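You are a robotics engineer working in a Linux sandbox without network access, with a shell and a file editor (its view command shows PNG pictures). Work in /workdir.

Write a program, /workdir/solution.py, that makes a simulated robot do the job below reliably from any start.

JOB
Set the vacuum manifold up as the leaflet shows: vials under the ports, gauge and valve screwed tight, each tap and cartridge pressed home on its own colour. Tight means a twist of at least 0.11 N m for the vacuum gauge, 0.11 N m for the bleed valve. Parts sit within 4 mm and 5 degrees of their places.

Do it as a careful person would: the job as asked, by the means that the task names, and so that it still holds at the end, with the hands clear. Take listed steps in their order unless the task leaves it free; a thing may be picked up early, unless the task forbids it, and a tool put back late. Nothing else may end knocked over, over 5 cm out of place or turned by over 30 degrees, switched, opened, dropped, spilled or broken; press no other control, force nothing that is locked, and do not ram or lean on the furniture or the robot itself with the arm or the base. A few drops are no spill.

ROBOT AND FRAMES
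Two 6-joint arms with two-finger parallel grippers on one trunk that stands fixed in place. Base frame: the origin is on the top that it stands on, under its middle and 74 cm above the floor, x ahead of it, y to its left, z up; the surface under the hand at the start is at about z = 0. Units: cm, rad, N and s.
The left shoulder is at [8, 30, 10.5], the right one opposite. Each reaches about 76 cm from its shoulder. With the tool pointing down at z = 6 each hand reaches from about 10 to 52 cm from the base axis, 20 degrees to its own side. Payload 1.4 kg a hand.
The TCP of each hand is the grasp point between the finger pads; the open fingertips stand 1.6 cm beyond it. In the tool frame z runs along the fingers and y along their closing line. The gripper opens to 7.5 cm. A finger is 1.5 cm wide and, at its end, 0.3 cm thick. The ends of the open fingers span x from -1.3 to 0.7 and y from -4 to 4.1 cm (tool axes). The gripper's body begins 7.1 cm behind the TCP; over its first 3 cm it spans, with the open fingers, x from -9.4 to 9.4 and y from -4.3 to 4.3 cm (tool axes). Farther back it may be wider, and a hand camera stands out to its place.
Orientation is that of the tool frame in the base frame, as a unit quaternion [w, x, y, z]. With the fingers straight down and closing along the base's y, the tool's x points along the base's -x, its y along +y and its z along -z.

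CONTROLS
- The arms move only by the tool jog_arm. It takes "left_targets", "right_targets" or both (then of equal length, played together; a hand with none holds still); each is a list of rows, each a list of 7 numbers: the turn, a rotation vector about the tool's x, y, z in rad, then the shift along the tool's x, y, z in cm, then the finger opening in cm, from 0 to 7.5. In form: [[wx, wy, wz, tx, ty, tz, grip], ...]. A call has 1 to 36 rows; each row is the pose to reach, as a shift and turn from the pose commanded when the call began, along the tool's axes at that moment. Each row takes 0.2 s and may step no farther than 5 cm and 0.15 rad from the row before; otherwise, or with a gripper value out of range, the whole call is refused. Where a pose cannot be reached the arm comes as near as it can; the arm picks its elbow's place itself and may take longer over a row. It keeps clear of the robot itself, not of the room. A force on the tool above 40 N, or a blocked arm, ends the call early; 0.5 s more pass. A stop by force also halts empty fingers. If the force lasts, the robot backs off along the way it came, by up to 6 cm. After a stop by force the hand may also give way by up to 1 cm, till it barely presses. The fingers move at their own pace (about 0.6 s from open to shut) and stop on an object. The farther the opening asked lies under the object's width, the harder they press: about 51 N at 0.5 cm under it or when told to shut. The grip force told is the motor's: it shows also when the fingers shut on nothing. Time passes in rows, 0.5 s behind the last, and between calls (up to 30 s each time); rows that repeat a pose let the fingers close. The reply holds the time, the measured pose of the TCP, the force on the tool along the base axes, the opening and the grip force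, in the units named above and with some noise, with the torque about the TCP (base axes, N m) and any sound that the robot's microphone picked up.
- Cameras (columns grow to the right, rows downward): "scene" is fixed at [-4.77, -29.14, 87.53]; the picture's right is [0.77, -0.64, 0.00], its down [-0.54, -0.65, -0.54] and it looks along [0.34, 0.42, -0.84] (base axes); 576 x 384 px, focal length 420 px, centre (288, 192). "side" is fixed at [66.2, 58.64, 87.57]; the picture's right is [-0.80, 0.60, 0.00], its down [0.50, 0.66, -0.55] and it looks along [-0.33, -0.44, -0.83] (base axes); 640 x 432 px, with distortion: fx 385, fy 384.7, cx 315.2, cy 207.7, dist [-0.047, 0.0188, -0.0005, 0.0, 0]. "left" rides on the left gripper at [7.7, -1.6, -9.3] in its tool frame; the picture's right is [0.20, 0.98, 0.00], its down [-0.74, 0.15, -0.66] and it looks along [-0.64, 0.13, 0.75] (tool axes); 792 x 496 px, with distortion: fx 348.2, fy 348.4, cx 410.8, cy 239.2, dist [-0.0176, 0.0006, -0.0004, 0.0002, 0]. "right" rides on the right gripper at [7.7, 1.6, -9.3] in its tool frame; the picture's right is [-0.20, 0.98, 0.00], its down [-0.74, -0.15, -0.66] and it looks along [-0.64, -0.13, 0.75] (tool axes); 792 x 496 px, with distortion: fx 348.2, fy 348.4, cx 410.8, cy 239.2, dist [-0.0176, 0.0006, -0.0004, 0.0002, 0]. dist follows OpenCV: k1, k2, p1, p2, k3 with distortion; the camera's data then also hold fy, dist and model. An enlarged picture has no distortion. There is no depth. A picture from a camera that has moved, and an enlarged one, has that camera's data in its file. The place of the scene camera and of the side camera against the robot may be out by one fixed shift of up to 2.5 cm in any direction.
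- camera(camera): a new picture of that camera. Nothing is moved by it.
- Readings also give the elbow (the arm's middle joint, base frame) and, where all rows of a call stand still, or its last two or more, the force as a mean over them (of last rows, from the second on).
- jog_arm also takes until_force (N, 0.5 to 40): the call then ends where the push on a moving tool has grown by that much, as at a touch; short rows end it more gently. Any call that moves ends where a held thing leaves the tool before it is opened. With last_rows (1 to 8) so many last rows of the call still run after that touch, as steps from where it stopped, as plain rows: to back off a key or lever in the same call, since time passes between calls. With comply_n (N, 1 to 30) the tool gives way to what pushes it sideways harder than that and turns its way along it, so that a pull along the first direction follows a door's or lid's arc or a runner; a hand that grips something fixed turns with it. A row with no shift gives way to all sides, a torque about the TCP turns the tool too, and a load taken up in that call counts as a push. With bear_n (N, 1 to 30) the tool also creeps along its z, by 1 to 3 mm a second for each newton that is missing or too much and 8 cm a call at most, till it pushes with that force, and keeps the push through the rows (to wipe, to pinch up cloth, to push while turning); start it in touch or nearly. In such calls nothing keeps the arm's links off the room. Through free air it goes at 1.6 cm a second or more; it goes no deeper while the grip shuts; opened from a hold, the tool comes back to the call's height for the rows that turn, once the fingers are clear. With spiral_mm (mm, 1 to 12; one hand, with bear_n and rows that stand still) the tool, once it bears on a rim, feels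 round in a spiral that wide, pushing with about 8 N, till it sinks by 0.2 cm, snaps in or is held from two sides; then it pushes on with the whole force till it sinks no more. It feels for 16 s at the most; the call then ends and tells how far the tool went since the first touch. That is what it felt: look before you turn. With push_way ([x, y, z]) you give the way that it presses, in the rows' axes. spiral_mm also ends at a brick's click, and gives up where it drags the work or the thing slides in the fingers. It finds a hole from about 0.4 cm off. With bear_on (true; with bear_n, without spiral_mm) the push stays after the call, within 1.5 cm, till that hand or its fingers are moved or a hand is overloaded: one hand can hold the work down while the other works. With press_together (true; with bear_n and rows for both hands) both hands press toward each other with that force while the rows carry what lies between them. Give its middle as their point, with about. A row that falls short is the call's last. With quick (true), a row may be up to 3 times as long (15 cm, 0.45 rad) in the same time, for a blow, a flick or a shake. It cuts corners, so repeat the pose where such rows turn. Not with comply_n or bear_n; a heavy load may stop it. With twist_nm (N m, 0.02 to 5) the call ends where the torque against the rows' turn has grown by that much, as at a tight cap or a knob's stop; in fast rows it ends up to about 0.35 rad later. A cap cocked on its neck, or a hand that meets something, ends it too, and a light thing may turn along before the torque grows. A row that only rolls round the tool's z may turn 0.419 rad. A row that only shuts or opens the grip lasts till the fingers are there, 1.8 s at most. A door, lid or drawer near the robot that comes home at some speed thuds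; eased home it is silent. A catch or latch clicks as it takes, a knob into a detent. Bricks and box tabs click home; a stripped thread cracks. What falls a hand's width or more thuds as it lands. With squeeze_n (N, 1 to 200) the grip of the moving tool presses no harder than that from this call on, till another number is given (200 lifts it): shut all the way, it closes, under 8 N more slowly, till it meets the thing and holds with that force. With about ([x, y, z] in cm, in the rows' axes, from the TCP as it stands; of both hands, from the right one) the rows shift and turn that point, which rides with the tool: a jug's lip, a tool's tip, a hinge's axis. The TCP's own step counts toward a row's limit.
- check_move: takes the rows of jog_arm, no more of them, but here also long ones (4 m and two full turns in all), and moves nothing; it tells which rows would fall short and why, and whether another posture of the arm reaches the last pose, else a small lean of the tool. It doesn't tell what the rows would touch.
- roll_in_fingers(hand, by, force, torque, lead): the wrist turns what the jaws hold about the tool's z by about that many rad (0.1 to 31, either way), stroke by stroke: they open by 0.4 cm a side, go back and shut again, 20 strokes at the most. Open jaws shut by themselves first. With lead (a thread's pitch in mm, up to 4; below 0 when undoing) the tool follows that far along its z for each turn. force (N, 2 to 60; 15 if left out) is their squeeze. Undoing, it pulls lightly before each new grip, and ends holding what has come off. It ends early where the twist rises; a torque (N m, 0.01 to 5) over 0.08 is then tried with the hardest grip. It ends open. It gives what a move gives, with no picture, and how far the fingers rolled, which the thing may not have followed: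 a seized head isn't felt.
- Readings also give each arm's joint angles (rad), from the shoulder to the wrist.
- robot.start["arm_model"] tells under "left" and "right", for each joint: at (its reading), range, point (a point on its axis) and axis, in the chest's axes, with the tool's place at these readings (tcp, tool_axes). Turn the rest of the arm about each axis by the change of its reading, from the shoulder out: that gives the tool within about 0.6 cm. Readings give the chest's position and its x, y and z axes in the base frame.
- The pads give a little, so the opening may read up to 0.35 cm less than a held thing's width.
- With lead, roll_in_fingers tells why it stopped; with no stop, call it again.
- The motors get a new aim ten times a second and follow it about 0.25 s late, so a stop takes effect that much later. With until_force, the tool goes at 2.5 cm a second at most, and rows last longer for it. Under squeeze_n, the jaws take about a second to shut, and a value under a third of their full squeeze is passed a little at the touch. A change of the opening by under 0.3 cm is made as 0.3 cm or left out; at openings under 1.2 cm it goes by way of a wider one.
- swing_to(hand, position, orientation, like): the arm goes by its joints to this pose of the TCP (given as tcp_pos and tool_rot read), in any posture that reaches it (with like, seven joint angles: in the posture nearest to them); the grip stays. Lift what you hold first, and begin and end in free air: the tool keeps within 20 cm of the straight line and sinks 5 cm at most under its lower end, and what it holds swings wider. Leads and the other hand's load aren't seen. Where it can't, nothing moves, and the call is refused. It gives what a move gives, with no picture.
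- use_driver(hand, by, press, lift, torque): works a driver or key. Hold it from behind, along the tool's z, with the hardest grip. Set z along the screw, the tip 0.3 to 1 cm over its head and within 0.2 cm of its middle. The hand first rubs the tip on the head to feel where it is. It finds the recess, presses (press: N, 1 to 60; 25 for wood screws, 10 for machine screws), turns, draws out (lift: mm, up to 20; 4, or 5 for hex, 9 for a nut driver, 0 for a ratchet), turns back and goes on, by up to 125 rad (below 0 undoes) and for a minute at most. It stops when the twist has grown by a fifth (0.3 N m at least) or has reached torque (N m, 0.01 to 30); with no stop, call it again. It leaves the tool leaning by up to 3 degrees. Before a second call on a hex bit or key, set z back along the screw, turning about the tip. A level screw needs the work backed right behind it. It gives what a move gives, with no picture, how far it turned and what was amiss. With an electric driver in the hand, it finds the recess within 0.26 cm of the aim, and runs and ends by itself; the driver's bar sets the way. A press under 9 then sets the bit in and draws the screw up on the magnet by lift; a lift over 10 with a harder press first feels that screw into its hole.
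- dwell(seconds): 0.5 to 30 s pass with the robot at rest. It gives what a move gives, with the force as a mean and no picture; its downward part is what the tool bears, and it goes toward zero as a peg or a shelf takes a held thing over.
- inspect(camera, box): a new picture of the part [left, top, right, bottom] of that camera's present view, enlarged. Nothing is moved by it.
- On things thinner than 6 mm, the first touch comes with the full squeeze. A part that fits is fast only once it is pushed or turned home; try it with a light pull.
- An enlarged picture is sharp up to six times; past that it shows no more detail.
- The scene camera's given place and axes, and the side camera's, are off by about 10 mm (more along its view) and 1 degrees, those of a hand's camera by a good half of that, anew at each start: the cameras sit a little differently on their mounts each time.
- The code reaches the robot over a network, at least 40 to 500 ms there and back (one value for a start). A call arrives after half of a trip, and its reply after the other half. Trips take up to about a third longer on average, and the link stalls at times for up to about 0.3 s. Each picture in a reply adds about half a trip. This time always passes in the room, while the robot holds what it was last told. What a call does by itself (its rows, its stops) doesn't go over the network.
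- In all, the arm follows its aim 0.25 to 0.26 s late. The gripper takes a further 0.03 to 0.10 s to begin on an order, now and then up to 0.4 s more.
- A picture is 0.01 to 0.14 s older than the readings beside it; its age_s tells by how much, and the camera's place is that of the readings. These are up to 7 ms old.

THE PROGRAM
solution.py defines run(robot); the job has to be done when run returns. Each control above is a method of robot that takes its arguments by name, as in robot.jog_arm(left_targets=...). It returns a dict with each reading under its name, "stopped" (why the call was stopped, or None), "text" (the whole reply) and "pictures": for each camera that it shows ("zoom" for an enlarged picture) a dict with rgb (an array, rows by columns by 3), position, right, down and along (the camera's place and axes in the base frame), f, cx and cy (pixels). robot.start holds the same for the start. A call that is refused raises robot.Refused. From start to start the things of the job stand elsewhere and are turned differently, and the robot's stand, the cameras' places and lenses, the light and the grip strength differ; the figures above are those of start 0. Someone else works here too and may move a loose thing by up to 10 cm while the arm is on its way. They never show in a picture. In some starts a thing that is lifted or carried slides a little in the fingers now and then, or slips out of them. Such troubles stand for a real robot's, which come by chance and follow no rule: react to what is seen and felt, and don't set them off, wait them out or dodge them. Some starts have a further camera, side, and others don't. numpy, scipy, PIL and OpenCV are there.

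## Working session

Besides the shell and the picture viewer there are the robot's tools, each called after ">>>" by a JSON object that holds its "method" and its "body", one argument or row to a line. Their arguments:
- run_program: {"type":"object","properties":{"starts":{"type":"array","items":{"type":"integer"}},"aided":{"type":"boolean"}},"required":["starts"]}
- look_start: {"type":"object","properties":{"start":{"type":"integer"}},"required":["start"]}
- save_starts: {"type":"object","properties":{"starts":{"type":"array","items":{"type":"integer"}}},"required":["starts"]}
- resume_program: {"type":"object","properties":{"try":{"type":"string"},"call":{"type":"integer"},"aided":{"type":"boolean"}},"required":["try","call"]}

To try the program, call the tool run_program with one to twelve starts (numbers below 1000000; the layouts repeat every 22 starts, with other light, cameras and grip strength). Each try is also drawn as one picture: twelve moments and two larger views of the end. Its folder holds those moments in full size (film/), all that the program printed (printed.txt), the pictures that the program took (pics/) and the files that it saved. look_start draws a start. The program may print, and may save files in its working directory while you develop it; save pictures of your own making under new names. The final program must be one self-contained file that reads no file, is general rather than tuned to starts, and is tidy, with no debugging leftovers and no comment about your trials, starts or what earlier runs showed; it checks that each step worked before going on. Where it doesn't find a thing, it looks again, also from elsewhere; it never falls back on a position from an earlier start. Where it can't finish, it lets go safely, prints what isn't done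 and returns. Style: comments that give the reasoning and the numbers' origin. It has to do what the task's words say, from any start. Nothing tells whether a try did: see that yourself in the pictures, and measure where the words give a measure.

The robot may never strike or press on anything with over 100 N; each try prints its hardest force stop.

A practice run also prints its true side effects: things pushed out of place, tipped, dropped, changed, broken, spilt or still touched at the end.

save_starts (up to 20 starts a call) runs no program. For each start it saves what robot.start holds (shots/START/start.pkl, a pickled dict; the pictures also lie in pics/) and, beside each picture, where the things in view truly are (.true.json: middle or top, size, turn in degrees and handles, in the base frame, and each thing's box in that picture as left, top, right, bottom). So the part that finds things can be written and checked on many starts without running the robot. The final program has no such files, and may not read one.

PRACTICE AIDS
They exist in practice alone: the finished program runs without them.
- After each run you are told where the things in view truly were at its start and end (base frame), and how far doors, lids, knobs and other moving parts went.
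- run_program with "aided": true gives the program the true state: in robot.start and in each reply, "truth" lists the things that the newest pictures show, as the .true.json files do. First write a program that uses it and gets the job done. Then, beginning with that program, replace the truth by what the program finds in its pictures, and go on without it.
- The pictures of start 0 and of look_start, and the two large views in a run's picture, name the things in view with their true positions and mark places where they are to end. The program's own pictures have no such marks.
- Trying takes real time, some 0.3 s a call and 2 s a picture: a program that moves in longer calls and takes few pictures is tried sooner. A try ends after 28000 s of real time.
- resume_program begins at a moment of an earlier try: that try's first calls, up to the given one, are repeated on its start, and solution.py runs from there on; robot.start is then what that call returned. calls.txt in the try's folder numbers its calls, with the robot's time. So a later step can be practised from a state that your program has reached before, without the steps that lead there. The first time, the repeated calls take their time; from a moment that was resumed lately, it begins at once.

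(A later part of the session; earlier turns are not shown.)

```bash
cd /workdir; cat src/f_arm.py src/e_world.py
```

```text
from e_world import *  #dev


# ======================================================================================
# Moving a soft arm with friction to a fraction of a millimetre
# ======================================================================================

# Measured on the arms, joint by joint.
STIFFNESS = np.array([80, 80, 80, 10, 10, 10.0])                        # N m for each rad that a joint lags
PLAY = np.array([0.0039, 0.001, 0.0004, 0.0012, 0.0015, 0.0021])        # rad by which a link trails its motor
# A motor trails its aim (rad) by its friction, by an offset, and by a sag that grows with the lever of the weight.
LAG = np.array([[0.006, 0, 0], [0.012, 0.016, -0.045], [0.017, 0.008, -0.015], [0.016, 0, 0], [0.015, 0, 0], [0.015, 0, 0]])
SCATTER = 0.0035        # rad. Joints stick and slip, so any move ends about this far off, and no smaller one can be made.


class Trouble(Exception):
    """A step did not go as planned. The job looks again and tries anew."""


class NoWay(Trouble):
    """A move that cannot be made. Nothing has moved."""


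class Stopped(Trouble):
    """The robot has ended a move early."""


class Arm:
    """q: the joints' angles less their play. aim: the joints of the pose that was last commanded."""

    def __init__(self, robot, model):
        self.robot, self.model, self.side = robot, model, model.side
        self.lag, self.lag_doubt = LAG.copy(), np.tile(np.diag([0.002, 0.006, 0.02]) ** 2, (6, 1, 1))
        self.way = np.zeros(6)
        self.q = self.read = self.aim = joints_of(self.side, robot.start[self.side + "_joint angles"])
        self.grip, self.adrift, self.load = 7.5, True, None
        self.planned = []                   # postures that the other arm is to keep clear of
        self.parked = np.array([1.25 * (self.side == "left"), -0.45, 1.4, 1.2, 0, 0])
        self.take(robot.start)

    def take(self, reply):
        read = joints_of(self.side, reply[self.side + "_joint angles"])
        pull = (self.aim - self.sag(read) - read) / self.lag[:, 0]
        moved = read - self.read
        self.way = np.where((np.abs(pull) > 0.6) & (np.abs(moved) > 2 * PLAY), np.sign(pull),
                            np.clip(self.way + moved / PLAY, -1, 1))
        self.read, self.q = read, read - PLAY * self.way
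        self.opening = reply[self.side + "_opening"]
        self.force, self.torque = (np.array(reply[self.side + name]) for name in ("_wrist_force", "_torque"))
        self.reply = reply

    @property
    def tool(self):
        return self.model.tool(self.q)

    def lag_terms(self, q, way):
        return np.c_[way, np.ones(6), np.r_[0, self.model.weight(q), 0, 0]]

    def sag(self, q):
        return (self.lag * self.lag_terms(q, np.zeros(6))).sum(1)

    def links(self, F, margins):
        out = []
        for k, radius in zip((1, 2, 3), LINK_RADIUS + np.array(margins)):
            out += [rod(F[k][:3, 3], F[k + 1][:3, 3], radius), cone(-radius, radius, radius).moved(F[k + 1])]
        return out

    def solids(self, q=None):
        """What of the arm hides things from a camera."""
        F = self.model.frames(self.q if q is None else q)
        hand = hand_solids(round(self.opening, 1)) + [box((0, 10.6), span(3.6), (-13, -9.7))]
        return self.links(F, [0, 0, 0]) + [s.moved(F[-1]) for s in hand]

    def berth(self, q):
        """What the other arm keeps out of. The robot itself refuses to bring a wrist within 5 cm of an upper arm."""
        F = self.model.frames(q)
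        load = [] if self.load is None else self.load.shape.placed(F[-1] @ inv(self.load.grip))
        hand = box((-11.5, 13), span(8), (-17, TIP + 2)).moved(F[-1])
        return self.links(F, [5, 3, 2.5]) + [cone(-10, 8, 9).moved(F[0]), hand] + load

    def anchor(self, q=None):
        """Rows count from the commanded pose, which is not told after a stop. A swing sets it anew."""
        q = np.clip(self.read + self.sag(self.read) if q is None else q, Q_LOW + 0.004, Q_HIGH - 0.004)
        M = forward(self.side, q)
        try:
            self.take(self.robot.swing_to(hand=self.side, position=M[:3, 3].tolist(), like=reading_of(self.side, q),
                                          orientation=np.roll(Rotation.from_matrix(M[:3, :3]).as_quat(), 1).tolist()))
        except self.robot.Refused:      # the stop has left the command at about the measured pose
            q = self.read
        self.aim, self.adrift = q, False

    def jog(self, rows, aim, **options):
        """Send rows that end at the joint angles aim. Where they are cut short, the commanded pose is not known."""
        rows = np.c_[rows, np.full(len(rows), self.grip)].tolist()
        try:
            reply, self.aim = self.robot.jog_arm(**{self.side + "_targets": rows}, **options), aim
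        except self.robot.Refused as refusal:
            raise NoWay(f"the robot refused: {refusal}")
        self.take(reply)
        short = re.search(r"short by ([\d.]+) cm and ([\d.]+) rad", reply["text"])
        self.adrift |= bool(short)
        if reply["stopped"] or short and (float(short[1]) > 0.3 or float(short[2]) > 0.04):
            self.aim, self.adrift = self.read, True
            raise Stopped(f"the {self.side} arm stopped: {reply['stopped'] or short[0]}")

    def send(self, aims, **options):
        """Command these joint angles, one row each, with more rows between them where a step is too long."""
        aims = np.vstack([self.aim, np.clip(aims, Q_LOW + 0.004, Q_HIGH - 0.004)])
        while True:
            poses = forward(self.side, aims)
            steps = to_twist(inv(poses[:-1]) @ poses[1:])
            long = np.flatnonzero((norm(steps[:, :3], axis=1) > 0.135) | (norm(steps[:, 3:], axis=1) > 4.8))
            if not len(long):
                break
            aims = np.insert(aims, long + 1, (aims[long] + aims[long + 1]) / 2, 0)
        at = 0
        while at < len(aims) - 1:
            rows = to_twist(inv(poses[at]) @ poses[at:at + 37])
            fits = norm(np.diff(rows[:, :3], axis=0), axis=1) < 0.149      # far round, rotation vectors part faster
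            rows = rows[1:1 + (len(fits) if fits.all() else fits.argmin())]
            at += len(rows)
            self.jog(rows, aims[at], **options)

    def follow(self, Q, free=True, **options):
        """Lead the joints through the angles Q, each by as much as it trails. free: nothing will be touched."""
        if self.adrift:
            self.anchor()
        lead = self.lag[:, 0] + PLAY
        start = last = self.q
        way, aims = np.clip((self.aim - self.sag(start) - start) / lead, -1, 1), []
        for q in Q:
            way, last = np.clip(way + 2 * (q - last) / SCATTER, -1, 1), q
            aims.append(q + self.sag(q) + lead * way)
        self.send(aims, **options)
        if free and not self.adrift:        # a Kalman filter for each joint learns its lag from where it has come to rest
            travelled = np.abs(np.array(Q) - start).max(0)
            self.lag_doubt[:, 1, 1] += (0.002 + 0.01 * min(travelled.max(), 0.4)) ** 2
            for j, terms in enumerate(self.lag_terms(self.read, way)):
                miss = self.aim[j] - self.read[j] - self.lag[j] @ terms
                if abs(way[j]) == 1 and travelled[j] > SCATTER and abs(miss) < 0.04:
                    shared = self.lag_doubt[j] @ terms
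                    gain = shared / (terms @ shared + SCATTER ** 2)
                    self.lag[j] += gain * miss
                    self.lag_doubt[j] -= np.outer(gain, shared)

    def line(self, M, step=0.5):
        """Joint angles along the straight line from the tool's pose to M."""
        move = to_twist(inv(self.tool) @ M)
        count = int(max(norm(move[3:]) / step, norm(move[:3]) / (0.08 * step))) + 1
        Q, room = self.model.solve(self.tool @ from_twist(np.outer(np.arange(1, count + 1) / count, move)))
        if room[-1] < -0.03:
            raise NoWay(f"the {self.side} arm cannot reach there")
        return np.clip(Q, Q_LOW, Q_HIGH)

    def move(self, M, step=0.5, free=True):
        self.follow(self.line(M, step), free)

    def miss(self, M, point):
        """How far a point on the tool is from where it would be at the tool pose M."""
        return apply(self.tool, point) - apply(M, point)

    def settle(self, M, point, within, tries, height=0.3, free=True):
        """Bring a point on the tool to where it is at the tool pose M. height: how much that counts against sideways.
        Each joint that moves brings its scatter in, so only those are moved that do more good than that."""
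        weights = np.array([4, 4, 4, 1, 1, height])
        for _ in range(tries):
            error = np.r_[to_twist(M @ inv(self.tool))[:3], -self.miss(M, point)] * weights
            if norm(error) < within:
                break
            J, steps = jacobian(self.side, self.q, point) * weights[:, None], []
            for used in np.array(list(itertools.product((0, 1), repeat=6)))[1:]:
                step = np.linalg.solve((J * used).T @ (J * used) + np.eye(6), (J * used).T @ error)
                steps.append((norm(error - J @ step) ** 2 + norm(0.7 * SCATTER * J * used) ** 2, step))
            left, step = min(steps, key=lambda s: s[0])
            if left > norm(error) ** 2:
                break
            self.follow([np.clip(self.q + step, Q_LOW, Q_HIGH)] * 2, free)
        return self.miss(M, point)

    def wound_up(self, q, force, point):
        """The aim that presses with a force (N, base axes) at a point on the tool. Each joint is wound up
        by its own share of the torque, so no part of the push goes sideways."""
        wind = jacobian(self.side, q, point)[3:].T @ force / 100 / STIFFNESS
        return q + self.sag(q) + wind + np.clip(wind / 0.01, -1, 1) * self.lag[:, 0] / 2

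    def push(self, force, point, q=None):
        """Press straight down with a point of the tool that is in touch, in the posture q. No force eases the arm."""
        if self.adrift:
            self.anchor()
        aim = self.wound_up(self.q if q is None else q, -force * EZ, point)
        rows = 2 + int(np.abs(aim - self.aim).max() / 0.06)
        self.send(np.vstack([self.aim + np.outer(np.arange(1, rows + 1) / rows, aim - self.aim), aim]))

    def set_grip(self, opening, squeeze=None):
        self.grip = float(np.clip(opening, 0, 7.5))
        self.jog(np.zeros((2, 6)), self.aim, **({} if squeeze is None else {"squeeze_n": squeeze}))
from d_calib import *  #dev


# ======================================================================================
# The things on the bench, the hand as a cloud of balls, and the room between them
# ======================================================================================

class Thing:
    """Something on the bench. pose is None while it is not known where it is."""

    def __init__(self, name, shape, kind=None, colour=None):
        self.name, self.shape, self.kind, self.colour = name, shape, kind or name, colour
        self.holder = self.grip = None      # the arm that has it, and the tool's pose in the thing's frame
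        self.width = 0.0                    # between the jaws that hold it
        self.misses = 0                     # tries to set it in, since it was taken up
        self.presses = self.regrips = 0     # tries to push it home; times that it was put down on the way
        self.pose = self.mark = self.last_seen = None
        self.failed = []                    # hands and tool poses with which a try went wrong
        self.score = 0.0                    # the share of its edges that showed when it was found

    @property
    def pose(self):
        return self._pose

    @pose.setter
    def pose(self, M):
        self._pose, self.solids = None, []
        if M is not None:
            self._pose = trued(M)
            self.solids, self.last_seen = self.shape.placed(self._pose), M[:3, 3]

    def balls(self):
        """Balls (x, y, z, radius) that fill its solids, or for a plate line its rim."""
        out = []
        for s in self.shape.solids:
            a, b, h = s.half
            if not s.is_round:
                r = min(h, 0.5)
                P = rectangle(span(max(a - r, 0)), span(max(b - r, 0)), r - h, int(a * 2) + 1, int(b * 2) + 1, corner=-0.2)
            elif h < 0.6 * a:
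                r = max(h, 0.2)
                P = circle(0, 0, 0, max(a - r, 0), 10)
            else:
                r, P = a, line([0, 0, min(a / 2 - h, -0.01)], [0, 0, max(h - a / 2, 0.01)], int(2 * h / a))
            out.append(np.c_[apply(s.M, P[:, :3]), np.full(len(P), r)])
        return np.vstack(out)


# A finger's outline, measured in the hand's own pictures: z, its edge toward -x, and its thickness there.
# The other edge is straight, at x = 0.74, and the pad is flat.
FINGER = np.array([[-6.7, -9.4, 2.4], [-5.5, -9.4, 2.4], [-3.7, -5.0, 1.6], [-1.5, -2.8, 0.7], [0.1, -1.35, 0.42],
                   [1.07, -0.54, 0.27], [TIP, -0.3, 0.25]])
FINGER_BACK = 0.74


def finger_balls():
    """One finger, with its pad in the plane y = 0."""
    out, z = [], TIP - 0.125
    while z > -6:
        edge, thick = (np.interp(z, FINGER[:, 0], FINGER[:, k]) for k in (1, 2))
        r = thick / 2
        count = 2 + int((FINGER_BACK - edge - thick) / max(thick, 0.4))
        out += [(x, r, z, r) for x in np.linspace(edge + r, FINGER_BACK - r, count)]
        if r > 0.25:        # the balls round the edges off: put the edges back
            out += [(edge + 0.1, 0.1, z, 0.1), (FINGER_BACK - 0.1, thick - 0.1, z, 0.1), (FINGER_BACK - 0.1, 0.1, z, 0.1)]
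        z -= 0.3 + 0.3 * thick
    return np.array(out)


FINGER_BALLS = finger_balls()


@functools.lru_cache(maxsize=64)
def hand_balls(side, opening):
    """Fingers, rail, motor and camera. What is far from the fingertips is made fatter, as it errs more."""
    y = -2.0 * SIDES[side]
    rail = [(x, v, -7.9, 1.5) for x in np.linspace(-8.5, -0.3, 6) for v in np.linspace(-3.2, 3.2, 5)]
    motor = [(-4.4, 0, z, 3.6) for z in (-11.5, -14, -16.6)] + [(-8.3, v, -10, 1.8) for v in (-1.5, 1.5)]
    camera = [(x, y + v, z, 1.6) for x, z in ((8.6, -10.5), (9.7, -11.5), (8.6, -12.2)) for v in (-1.1, 1.1)]
    stalk = [(x, y * x / 9, -12, 2.0) for x in (0.5, 3, 5.5)]
    fingers = [(FINGER_BALLS + [0, opening / 2, 0, 0]) * [1, s, 1, 1] for s in (-1, 1)]
    balls = np.vstack([*fingers, rail, motor, camera, stalk])
    balls[:, 3] += 0.03 * np.maximum(-1.5 - balls[:, 2], 0)
    return balls


@functools.lru_cache(maxsize=64)
def hand_solids(opening):
    """What of the hand hides things from a camera."""
    out = [box((-9.6, 0.8), span(4), (-9, -6.7)), cone(-20, -9, 3.2, x=-4.4)]
    for z0, z1 in ((0.5, TIP), (-0.3, 0.5), (-1.5, -0.3), (-2.6, -1.5), (-3.8, -2.6), (-6.7, -3.8)):
        edge, thick = (np.interp(z0, FINGER[:, 0], FINGER[:, k]) for k in (1, 2))
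        out += [box((edge, FINGER_BACK), span(thick / 2, s * (opening + thick) / 2), (z0, z1)) for s in (-1, 1)]
    return out


def room_between(solids, P, radii, cap):
    """The least gap, up to cap, between the solids and each set of balls (P: sets x balls x 3)."""
    least = np.full(P.shape[:2], float(cap)).ravel()
    points, reach = P.reshape(-1, 3), np.tile(radii, len(P))
    low, high = (points - reach[:, None] - cap).T.copy(), (points + reach[:, None] + cap).T.copy()
    first, last = low.min(1, initial=np.inf), high.max(1, initial=-np.inf)
    for s in solids:
        a, b = s.centre - s.extent, s.centre + s.extent
        if (a < last).all() and (b > first).all():
            near = np.flatnonzero((low[2] < b[2]) & (low[1] < b[1]) & (high[1] > a[1]))
            near = near[(low[0, near] < b[0]) & (high[0, near] > a[0]) & (high[2, near] > a[2])]
            if len(near):
                least[near] = np.minimum(least[near], s.gap(points[near]) - reach[near])
    return least.reshape(P.shape[:2]).min(1)


LINK_RADIUS = 4.6


def furniture():
    """The arms' feet and plates, and the scene camera's stand, as the side camera shows them."""
    out = [cone(0, 7, 6.5), rod(np.array([0, 0, 5.0]), np.array([-6, -6, 60]), 5)]
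    for s in SIDES.values():
        out += [box((1, 10.8), span(10.5, 30 * s), (0, 1)), cone(0, 14, 5.2, x=6, y=30 * s)]
    return out


class World:
    def __init__(self):
        self.things, self.arms, self.fixed = {}, {}, furniture()

    def add(self, thing):
        self.things[thing.name] = thing
        return thing

    def solids(self, but=()):
        return [s for t in self.things.values() if t not in but and t.holder is None for s in t.solids]

    def opaque(self, but=()):
        return [s for t in self.things.values() if t not in but and t.holder is None
                and t.kind not in ("tank", "vial", "unseen") for s in t.solids]

    def screens(self, picture, but=()):
        """All that can hide a thing in this picture."""
        return picture.robot + self.opaque(but)

    def room(self, arm, Q, opening, cap=1.0, but=(), load=None):
        """The least gap round the arm in each of the postures Q, and the height of the hand's lowest point.
        but: things that do not count; an arm among them counts as parked. load: balls that it carries (tool frame)."""
        F = arm.model.frames(Q)
        balls = hand_balls(arm.side, round(float(opening), 1))
        balls = balls if load is None else np.vstack([balls, load])
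        P = apply(F[-1], balls[:, :3])
        shoulder, elbow, wrist, hand = (F[k][:, None, :3, 3] for k in (1, 2, 3, 4))
        t = np.linspace(0, 1, 7)[:, None]
        links = np.concatenate([shoulder + t[3:] * (elbow - shoulder), elbow + t[1:] * (wrist - elbow), hand], 1)
        others = [s for other in self.arms.values() if other is not arm
                  for q in ([other.parked] if other in but else [other.q, *other.planned]) for s in other.berth(q)]
        gap = room_between(self.fixed + others + self.solids(but), np.concatenate([P, links], 1),
                           np.r_[balls[:, 3], np.full(links.shape[1], LINK_RADIUS)], cap)
        # The hand, and above all its camera, can also meet its own arm.
        big = (balls[:, 3] > 1) & (balls[:, 3] < 3)
        for a, b, size in ((shoulder, elbow, LINK_RADIUS), (elbow, wrist, LINK_RADIUS - 1)):
            along = np.clip(((P[:, big] - a) * (b - a)).sum(2) / ((b - a) ** 2).sum(2), 0, 1)
            own = norm(P[:, big] - a - along[..., None] * (b - a), axis=2) - balls[big, 3] - size
            gap = np.minimum(gap, np.where(own.min(1) < 0, own.min(1), cap))
        return gap, (P[..., 2] - balls[:, 3] - 0.2 * (balls[:, 3] > 1)).min(1)
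```

```bash
cd /workdir/runs; for n in 33 34 35 36 37 38 39 40 41 42 43; do echo "== $n $(wc -l < 014_start$n/log.txt)"; grep -E "SET|END" 014_start$n/log.txt | awk '{printf "%s|", $0} END {print ""}' | sed 's/  */ /g' | cut -c1-600; done; head -5 014_start41/log.txt | cut -c1-200
```

```text
== 33 658
[110 t374 c62 p40] SET rack|[134 t435 c64 p47] SET vial 1|[159 t493 c66 p54] SET vial 2|[193 t566 c68 p63] SET vial 3|[228 t640 c72 p70] SET vial 4|[271 t753 c85 p82] SET vial 5|[294 t803 c86 p88] SET cover|[394 t1030 c91 p112] SET gauge|[679 t1658 c116 p171] SET green tap|[1011 t2318 c143 p241] SET yellow tap|[1119 t2542 c148 p258] END ['valve', 'red tap', 'blue tap', 'purple tap', 'red cartridge', 'yellow cartridge', 'green cartridge', 'blue cartridge', 'purple cartridge']|
== 34 196
[104 t289 c71 p41] SET rack|[130 t329 c73 p48] SET vial 1|[161 t388 c82 p57] SET vial 2|[188 t434 c84 p64] SET vial 3|[217 t472 c86 p71] SET vial 4|[243 t510 c88 p78] SET vial 5|[1032 t2656 c274 p424] END ['cover', 'gauge', 'valve', 'red tap', 'yellow tap', 'green tap', 'blue tap', 'purple tap', 'red cartridge', 'yellow cartridge', 'green cartridge', 'blue cartridge', 'purple cartridge']|
== 35 308
[162 t464 c65 p49] SET rack|[192 t531 c67 p56] SET vial 1|[219 t594 c71 p63] SET vial 2|[244 t639 c74 p70] SET vial 3|[271 t702 c81 p77] SET vial 4|[296 t755 c88 p84] SET vial 5|[323 t803 c89 p90] SET cover|[424 t1026 c94 p112] SET gauge|[560 t1343 c186 p141] END ['valve', 'red tap', 'yellow tap', 'green tap', 'blue tap', 'purple tap', 'red cartridge', 'yellow cartridge', 'green cartridge', 'blue cartridge', 'purple cartridge']|
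== 36 412
[107 t313 c68 p42] SET rack|[133 t356 c70 p49] SET vial 2|[158 t404 c72 p56] SET vial 3|[646 t1412 c139 p201] SET vial 4|[1003 t1990 c163 p285] END ['vial 1', 'vial 5', 'cover', 'gauge', 'valve', 'red tap', 'yellow tap', 'green tap', 'blue tap', 'purple tap', 'red cartridge', 'yellow cartridge', 'green cartridge', 'blue cartridge', 'purple cartridge']|
== 37 32

== 38 378
[136 t352 c77 p49] SET rack|[168 t409 c79 p60] SET vial 1|[194 t464 c81 p67] SET vial 2|[222 t510 c83 p74] SET vial 3|[258 t586 c102 p85] SET vial 4|[502 t1029 c153 p151] SET vial 5|[860 t1566 c171 p239] END ['cover', 'gauge', 'valve', 'red tap', 'yellow tap', 'green tap', 'blue tap', 'purple tap', 'red cartridge', 'yellow cartridge', 'green cartridge', 'blue cartridge', 'purple cartridge']|
== 39 597
[120 t381 c89 p44] SET rack|[147 t431 c91 p51] SET vial 3|[174 t479 c93 p58] SET vial 4|[199 t530 c97 p65] SET vial 5|[242 t611 c103 p75] SET vial 1|[282 t700 c115 p85] SET vial 2|[307 t749 c117 p91] SET cover|[408 t936 c121 p113] SET gauge|[591 t1270 c131 p151] SET valve|[660 t1385 c135 p173] SET purple tap|[990 t1996 c201 p240] END ['red tap', 'yellow tap', 'green tap', 'blue tap', 'red cartridge', 'yellow cartridge', 'green cartridge', 'blue cartridge', 'purple cartridge']|
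== 40 807
[274 t472 c56 p89] SET rack|[301 t527 c60 p96] SET vial 1|[330 t585 c69 p103] SET vial 2|[363 t632 c75 p110] SET vial 3|[388 t666 c76 p117] SET vial 4|[425 t736 c85 p124] SET vial 5|[626 t1117 c108 p180] SET cover|[737 t1332 c112 p204] SET gauge|[862 t1562 c115 p230] SET valve|[1458 t2539 c172 p349] END ['red tap', 'yellow tap', 'green tap', 'blue tap', 'purple tap', 'red cartridge', 'yellow cartridge', 'green cartridge', 'blue cartridge', 'purple cartridge']|
== 41 619
[159 t468 c66 p53] SET rack|[187 t533 c67 p60] SET vial 1|[211 t587 c69 p67] SET vial 2|[234 t636 c73 p74] SET vial 3|[261 t694 c81 p81] SET vial 4|[286 t747 c88 p88] SET vial 5|[388 t928 c94 p120] SET cover|[497 t1189 c98 p142] SET gauge|[643 t1511 c103 p171] SET valve|[706 t1651 c106 p186] SET red tap|[771 t1788 c110 p202] SET purple tap|[861 t1993 c116 p223] SET blue tap|[1012 t2299 c124 p262] SET yellow tap|[1129 t2549 c131 p288] END ['green tap', 'red cartridge', 'yellow cartridge', 'green cartridge', 'blue cartridge', 'purple cartridge']|
== 42 264
[124 t347 c60 p44] SET rack|[153 t405 c61 p51] SET vial 1|[181 t461 c63 p58] SET vial 2|[212 t520 c65 p65] SET vial 3|[243 t571 c68 p74] SET vial 4|[347 t870 c118 p110] SET vial 5|[740 t1756 c144 p220] END ['cover', 'gauge', 'valve', 'red tap', 'yellow tap', 'green tap', 'blue tap', 'purple tap', 'red cartridge', 'yellow cartridge', 'green cartridge', 'blue cartridge', 'purple cartridge']|
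== 43 577
[512 t1049 c77 p100] SET cover|[601 t1260 c81 p122] SET gauge|[737 t1573 c86 p150] SET valve|[794 t1691 c88 p163] SET blue tap|[944 t1995 c96 p200] SET green tap|[1205 t2516 c109 p256] END ['rack', 'vial 1', 'vial 2', 'vial 3', 'vial 4', 'vial 5', 'red tap', 'yellow tap', 'purple tap', 'red cartridge', 'yellow cartridge', 'green cartridge', 'blue cartridge', 'purple cartridge']|
[66 t214 c9 p28] big leaflet 0.38 458 (array([ 56.17, -10.91]), -1)
[66 t214 c11 p28] big leaflet 0.38 458 (array([ 56.17, -10.91]), -1)
[66 t214 c14 p28] big tank 0.6 1753 (array([ 23.26, -13.05]), -83)
[71 t241 c18 p30] big tank 0.58 1963 (array([ 23.3 , -13.06]), -83)
[71 t241 c22 p30] big rack 0.4 1326 (array([52.27, 25.62]), 133)
```

```bash
cd /workdir/runs; awk '/SET vial 5/{f=1} f' 014_start42/log.txt | head -60 | sed 's/  */ /g' | cut -c1-260
```

```text
[347 t870 c118 p110] SET vial 5
[347 t870 c119 p110] PLAN cover 3.2
[349 t876 c119 p111] take cover left slant 20 width 1.1 open 1.9 askew 0 score 0.92 360 moved [ 0.11 -0.16 0.03] at [26.5 36.03 4. ]
[349 t876 c119 p111] paint None
[353 t882 c119 p111] close on [-0.15 0.07 0.06] [-0.04 0.07 0.02] spare 0.9
[354 t884 c119 p111] opening 1.17 want 1.1
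[356 t885 c119 p112] in hand 0.82 255 [-0.5 0.6 -0.1 -0.02 0.02 -0.07] opening 1.17
[359 t905 c119 p112] post right 219 2 worth 0.15 far 44 up 0.39
[362 t906 c119 p114] measure [(0.82, 257, 0), (0.0, 0, 0), (0.0, 0, 0), (0.39, 106, 2), (0.11, 213, 0), (0.54, 182, 1)] grip [-0. -0.2 -0. 0.01 0. -0.02] base [ 0. -0.1 0.3 0.32 0.08 0.1 ] cam [ 0. -0.2 0.1 0.11 0.1 -0.02] 
 offset [-0.27 -0.33 3.05] tilt [-0.6 1. ] yaw -0.3 doubt [0.11 0.19 0.09]
[364 t910 c119 p114] peck 0 start [-0.01 0.06 -0.1 ] left [ 0.09 -0.11 1.75] force [ 0.1 -6.2 7.7]
[366 t910 c120 p116] measure [(0.84, 258, 0), (0.0, 0, 0), (0.0, 0, 0), (0.41, 98, 0), (0.08, 207, 0), (0.59, 219, 0)] grip [-0.2 -1. -0. 0.08 -0.02 0.04] base [ 0. -0.1 -0.4 0.03 0.03 0.02] cam [ 0.1 0. -0. 0.12 0.15 0.04] 
 offset [ 0.17 -0.14 1.74] tilt [-1.2 -0.9] yaw 0.7 doubt [0.09 0.14 0.07]
[372 t920 c120 p116] peck 1 start [-0.17 -0.02 0.05] left [0.05 0. 1.77] force [ 0.6 -6.3 7.3]
[374 t920 c120 p118] measure [(0.76, 260, 0), (0.0, 0, 0), (0.0, 0, 0), (0.51, 79, 19), (0.16, 202, 1), (0.2, 226, 7)] grip [-0.5 -1.4 -0. 0.08 -0.04 -0.01] base [-0. -0. -0.1 0.28 0.28 -0.08] cam [-0. -0. -0. 0.56 0.55 -0.47] 
 offset [-0.13 -0.28 1.83] tilt [-1.4 -0.7] yaw 0.1 doubt [0.15 0.16 0.13]
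[379 t928 c120 p118] peck 2 start [-0.07 -0. 0.12] left [-0.04 0.17 1.52] force [ 0.1 -7. 7. ]
[381 t928 c121 p120] measure [(0.83, 259, 1), (0.0, 0, 0), (0.0, 0, 0), (0.56, 99, 6), (0.13, 205, 0), (0.59, 219, 12)] grip [ 0.2 -3.6 -0. 0.24 0.02 0.14] base [-0. 0.1 -0.3 -0.26 0.29 -0.29] cam [ 0.1 0.2 -0.1 0.07 0.22 -0.14] 
 offset [ 0.45 -0.13 1.95] tilt [-3.3 -1. ] yaw -0.8 doubt [0.09 0.14 0.07]
[387 t937 c121 p120] peck 3 start [-0.03 0.14 -0. ] left [-0.35 -0.37 2.21] force [-2.7 -4.5 11.8]
[389 t937 c121 p122] measure [(0.83, 257, 1), (0.0, 0, 0), (0.0, 0, 0), (0.44, 104, 0), (0.13, 209, 0), (0.63, 201, 3)] grip [-0.1 -3.4 0.1 0.3 -0.01 -0.13] base [-0. 0.1 -0. -0.19 -0.14 0.04] cam [-0.2 0.2 -0.1 0.24 0.04 -0.11] 
 offset [ 0.17 -0.25 2.04] tilt [-1.5 0.1] yaw -0.5 doubt [0.09 0.14 0.07]
[393 t944 c121 p122] peck 4 start [-0.01 -0.05 -0.02] left [-0. 0.12 2.01] force [-2.5 -5.5 10.2]
[395 t944 c121 p124] measure [(0.86, 264, 2), (0.0, 0, 0), (0.0, 0, 0), (0.43, 107, 1), (0.08, 203, 0), (0.5, 196, 12)] grip [ 0.2 -4.7 -0. 0.37 0.01 -0.13] base [-0. 0.2 0.6 -0.04 -0.17 0.08] cam [-0. -0.4 -0.2 0.21 0.04 -0.25] 
 offset [0.38 0.3 1.76] tilt [-2.8 -0.5] yaw -1.1 doubt [0.09 0.14 0.07]
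[400 t952 c121 p124] peck 5 start [0. 0.03 0.12] left [-0.51 0.36 2.26] force [-2. -5.3 9.9]
[402 t952 c122 p126] measure [(0.85, 268, 0), (0.0, 0, 0), (0.0, 0, 0), (0.41, 106, 1), (0.1, 211, 0), (0.58, 165, 0)] grip [-0.3 -2.4 0.2 0.18 -0.02 0.06] base [-0. 0.1 0.2 0.03 0.06 -0.05] cam [ 0.1 0. -0.1 0.19 0.11 -0.08] 
 offset [-0.36 0.25 2.35] tilt [ 0.4 -0.5] yaw -0.3 doubt [0.09 0.14 0.08]
[407 t960 c122 p126] peck 6 start [-0.01 -0.02 -0.08] left [ 0.3 -0.18 1.92] force [-0.9 -6.8 9.6]
[409 t960 c122 p128] measure [(0.84, 272, 1), (0.0, 0, 0), (0.0, 0, 0), (0.46, 108, 0), (0.1, 212, 0), (0.68, 180, 1)] grip [ 0.3 -3.1 -0.2 0.21 0.02 -0.03] base [-0. 0.1 0.2 0.06 0.02 -0.03] cam [ 0. -0.2 -0.1 0.09 0.05 -0.11] 
 offset [ 0.44 -0.21 1.92] tilt [-2.5 -0.9] yaw -0.8 doubt [0.09 0.14 0.07]
[415 t969 c122 p128] peck 7 start [-0.06 -0.05 0.12] left [0.28 0.13 2.4 ] force [-2. -4.9 12.5]
[417 t969 c122 p130] measure [(0.83, 272, 0), (0.0, 0, 0), (0.0, 0, 0), (0.47, 57, 24), (0.15, 211, 0), (0.64, 170, 2)] grip [ 0. -0.1 0. -0. 0. -0.02] base [0. 0. 0. 0. 0. 0.] cam [ 0. -0.2 -0.2 0.27 0.09 -0.05] 
 offset [0.23 0.14 2.38] tilt [ 0.6 -1. ] yaw -0.2 doubt [0.18 0.18 0.14]
[418 t971 c122 p130] TROUBLE the cover does not go in
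[418 t971 c123 p130] stage cover 8 cost 5.5 [31.5 28.53 4. ] slope 1.0
[421 t984 c123 p131] in hand 0.86 279 [-0.1 0.2 -0. -0.01 0. -0.02] opening 1.17
[424 t991 c124 p131] PLAN cover 3.9
[428 t1002 c124 p132] take cover left slant 20 width 1.1 open 1.6 askew 0 score 0.83 309 moved [-0.17 0. -0.06] at [31.5 28.53 4. ]
[428 t1002 c124 p132] paint None
[437 t1014 c124 p132] close on [-0.25 1.01 -0.09] [-0.25 1.01 -0.09] spare 0.25
[446 t1026 c124 p132] close on [-0.11 0.95 -0.09] [ 0.01 0.87 -0.04] spare 0.25
[455 t1037 c124 p132] close on [-0.05 0.9 0.04] [-0.03 0.8 -0.07] spare 0.25
[456 t1039 c124 p132] TROUBLE the jaws do not get round the cover
[456 t1039 c125 p132] PLAN cover 5.1
[460 t1050 c125 p133] take cover left slant 20 width 1.1 open 2.9 askew 0 score 0.93 350 moved [ 0.09 -0.09 0.03] at [31.33 28.54 3.94]
[460 t1050 c125 p133] paint None
[469 t1062 c125 p133] close on [-0.06 0.19 -0.1 ] [-0.06 0.15 -0.1 ] spare 0.4
[470 t1063 c125 p133] opening 1.17 want 1.1
[472 t1065 c125 p134] in hand 0.64 250 [-2.8 3.2 -0.7 0.94 -0. 1.29] opening 1.17
[476 t1092 c125 p134] post right 207 5 worth 0.35 far 35 up 0.65
[479 t1093 c126 p136] measure [(0.66, 243, 1), (0.0, 0, 0), (0.0, 0, 0), (0.58, 109, 7), (0.11, 75, 0), (0.13, 299, 0)] grip [ 0.1 -0. -0.2 -0.11 0. -0.2 ] base [0. 0.1 0.3 0.45 0.02 0.02] cam [0. 0.1 0. 0.45 0.02 0.07] 
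 offset [-1.11 0.21 3.03] tilt [1.9 0.7] yaw -1.2 doubt [0.19 0.19 0.17]
[482 t1095 c126 p138] measure [(0.7, 249, 1), (0.0, 0, 0), (0.0, 0, 0), (0.6, 123, 2), (0.12, 82, 0), (0.58, 290, 9)] grip [-1. -0.7 0.2 0.11 -0.1 -0.28] base [ 0.1 -0.1 0.3 0.26 -0.33 0.14] cam [-0.3 -0.4 -0. 0.21 0.25 -0.26] 
 offset [0.44 0.43 2.4 ] tilt [-1.6 1.3] yaw -0.6 doubt [0.12 0.13 0.13]
[485 t1097 c126 p140] measure [(0.79, 253, 0), (0.0, 0, 0), (0.0, 0, 0), (0.54, 128, 1), (0.1, 88, 0), (0.64, 284, 2)] grip [-0.9 -0.5 0.2 0.02 -0.07 -0.13] base [ 0. 0. 0.6 0.1 -0.08 0.04] cam [-0.1 -0.1 -0.1 0.16 0.22 -0.19] 
 offset [0.34 0.08 2.92] tilt [-1.4 1.3] yaw -0.6 doubt [0.12 0.13 0.12]
[489 t1104 c126 p140] peck 0 start [-0. 0.06 0.16] left [-0.09 0.2 1.85] force [-0.1 -7.2 6.6]
[491 t1104 c126 p142] measure [(0.78, 258, 2), (0.0, 0, 0), (0.0, 0, 0), (0.58, 125, 0), (0.15, 81, 0), (0.65, 301, 1)] grip [-1.2 -2.8 -0.1 0.28 -0.13 -0.06] base [ 0. 0. 0.4 0.02 -0.05 0.01] cam [-0.1 -0.1 -0.1 0.12 0.21 -0.15] 
 offset [0.13 0.13 1.79] tilt [-2.1 -0.6] yaw -0.7 doubt [0.1 0.1 0.1]
```

```bash
cd /workdir/runs; ls 014_start42 | head -80 | tr '\n' ' '; cat ../dev/tv.py; cat ../dev/harness.py
```

```text
calls.txt film film.png log.txt pics printed.txt rec.pkl s124.pkl s135.pkl s153.pkl s163.pkl s181.pkl s194.pkl s212.pkl s222.pkl s243.pkl s244.pkl s257.pkl s263.pkl s267.pkl s275.pkl s278.pkl s326.pkl s333.pkl s347.pkl s356.pkl s418.pkl s424.pkl s456.pkl s472.pkl s542.pkl s552.pkl s557.pkl s599.pkl s626.pkl s639.pkl s644.pkl s688.pkl s693.pkl s733.pkl s84.pkl s94.pkl solution.py survey.pkl trace.pkl # tv.py RUN first last [cols] : sheet of the traced fits of calls first..last
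from sv import *
import c_shapes as C
def shape(name):
    w=name.split(); 
    if w[0] in COLOURS: return getattr(C,w[1]+'_shape')(COLOURS[w[0]])
    return getattr(C,w[0]+'_shape')()
def traces(run):
    with open(f'/workdir/runs/{run}/trace.pkl','rb') as f:
        while True:
            try: yield pickle.load(f)
            except EOFError: return
def pic(d): p=Picture.__new__(Picture); p.__dict__.update(d); return p
if __name__=='__main__':
    run=sys.argv[1]; want=[]
    for a in sys.argv[2].split(','): want+=range(int(a.split('-')[0]),int(a.split('-')[-1])+1)
    cols=int(sys.argv[3]) if len(sys.argv)>3 else 2; k=1.5/cols if cols>1 else 1; G={}
    for call,tag,d,items in traces(run):
        if call in want: G.setdefault(call,[pic(d),[],[]]); G[call][1]+=items; G[call][2].append(tag)
    ims=[]
    for call,(p,items,tags) in G.items():
        im=cv2.resize(p.rgb[...,::-1],None,fx=k,fy=k,interpolation=cv2.INTER_AREA)
        for name,M in items if len(sys.argv)<5 else ():
            o=Outline(p,shape(name),M)
            if len(o.uv):
                off,ok=o.match(max(2,.1*o.scale))
                for u,g,f in zip(o.uv,ok,off): cv2.circle(im,tuple((u*k*16).round().astype(int).tolist()),14,(0,255,0) if g and abs(f)<max(1,.05*o.scale) else (255,0,255),-1,cv2.LINE_AA,4)
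        ims.append(label(cv2.resize(im,(int(792*k),int(496*k))),f'{call} {p.side} '+'; '.join(tags)))
    os.system('rm -f /workdir/v/a.png'); sheet(ims,cols)
import sys,os,time,pickle,glob,traceback
sys.path[:0]=['/workdir/src','/workdir/dev']
import numpy as np,cv2
np.set_printoptions(precision=2,suppress=True,linewidth=190)
import b_vision
_log=[None]; STATE=dict(clock=0,calls=0,pics=0,until=2500)
def log(*a):
    if _log[0] is None: _log[0]=open('log.txt','a',buffering=1) if 'runs' in os.getcwd() else sys.stdout
    print(f"[{STATE['calls']} t{STATE['clock']:.0f} c{time.process_time():.0f} p{STATE['pics']}]",*a,file=_log[0])
class Tap:
    def __init__(s,r): s.r=r; s.start=r.start; s.Refused=r.Refused; s.rec=[]
    def __getattr__(s,n):
        def call(**k):
            STATE['calls']+=1; o=getattr(s.r,n)(**k); STATE['clock']=o.get('clock',STATE['clock'])
            if o.get('text') and any(w in o['text'] for w in('leant','sound','heard','click','thud','crack','short by')): log('SAID',said(None,o))
            for p in o.get('pictures',{}).values(): STATE['pics']+=1; p['id']=(os.getcwd(),STATE['pics'])
            if 'runs' in os.getcwd():
                with open('rec.pkl','ab') as f: pickle.dump((STATE['calls'],n,k,{a:b for a,b in o.items() if a not in('pictures','truth')},STATE.get('tag'),{x:a.aim for x,a in STATE.get('arms',{}).items()}),f)
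            if o.get('stopped'): log('STOPPED',n,o['stopped'])
            if 'truth' in o: STATE['truth']=o['truth']
            return o
        return call
_init=b_vision.Picture.__init__
def init(s,data,*a): _init(s,data,*a); s.id=data.get('id')
b_vision.Picture.__init__=init
def getstate(s):
    d=dict(s.__dict__)
    if d.get('id'): d.pop('rgb',None)
    for k in('evidence','depth'): d.pop(k,None)
    return d
def getattr_(s,n):
    if n=='rgb':
        f=sorted((x for x in glob.glob(f'{s.id[0]}/pics/*.png') if not x.split('/')[-1].startswith('000')),key=lambda x:int(x.split('/')[-1].split('_')[0])); s.rgb=cv2.imread(f[s.id[1]-1])[...,::-1].copy(); return s.rgb
    raise AttributeError(n)
b_vision.Picture.__getstate__=getstate; b_vision.Picture.__getattr__=getattr_
class P(pickle.Pickler):
    def persistent_id(s,o):
        if isinstance(o,Tap): return 'robot'
        if isinstance(o,b_vision.Shape): return 'shape'
def save(job,name):
    with open(name+'.pkl','wb') as f: P(f).dump(job)
def restore(path,robot=None,shape=None):
    class U(pickle.Unpickler):
        def persistent_load(s,i): return robot if i=='robot' else None
    job=U(open(path,'rb')).load()
    import c_shapes as C
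    for t in job.world.things.values():
        f=getattr(C,t.kind+'_shape',None)
        if f: t.shape=f(C.COLOURS[t.colour]) if t.colour else f(); t.pose=t.pose; t.__dict__.pop('balls',None)
    return job

def trace(tag,picture,*items):
    if 'runs' in os.getcwd():
        with open('trace.pkl','ab') as f: pickle.dump((STATE['calls'],tag,picture.__getstate__()|dict(robot=None),[(t.name,M) for t,M in items]),f)
def truth(name):
    for t in STATE.get('truth',()):
        if all(w in t.get('name','') for w in name.split() if not w.isdigit()): yield {k:v for k,v in t.items() if k not in('box','size','handles')}
def tw(v): return np.r_[np.degrees(v[:3]).round(1),v[3:].round(2)]
def said(arm,reply=None):
    import re
    return re.sub(r'\b(left|right)_[a-z_ ]+: *(\[[^\]]*\]|[-\d.]+)|chest \w+: *\[.*\]|clock: [\d.]+|\s+',' ',re.sub(r'\w+ joints allow a turn.*?\]','',(reply or arm.reply).get('text',''))).replace('  ','').strip()

def records(run):
    with open(f'/workdir/runs/{run}/rec.pkl','rb') as f:
        while True:
            try: yield pickle.load(f)
            except EOFError: return

def revive(path,robot):
    import m_job as J
    S=restore(path,robot); old=S.arms
    S.world.arms=S.arms={side:J.Arm(robot,a.model) for side,a in old.items()}
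    for side,a in S.arms.items():
        o=old[side]; a.grip,a.load,a.way,a.q=o.grip,o.load,o.way,a.read-J.PLAY*o.way
        if hasattr(o,'lag'): a.lag,a.lag_doubt,a.aim,a.adrift=o.lag,o.lag_doubt,o.aim,o.adrift
        else: a.aim,a.adrift=o.aim,o.adrift
        if a.load is not None: a.load.holder=a
        a.parked=getattr(o,'parked',a.parked)
    for t in S.world.things.values(): t.misses=getattr(t,'misses',0); t.presses=getattr(t,'presses',0); t.regrips=getattr(t,'regrips',0); t.last_seen=getattr(t,'last_seen',None)
    STATE['pics']=len(robot.start.get('pictures',{})); S.make_places(); STATE['calls']=int(path.split('/s')[-1][:-4])
    return S
```

```bash
cd /workdir/dev; python tv.py 014_start42 361,362,365,366,478,479 2
```

```text
(no output)
```

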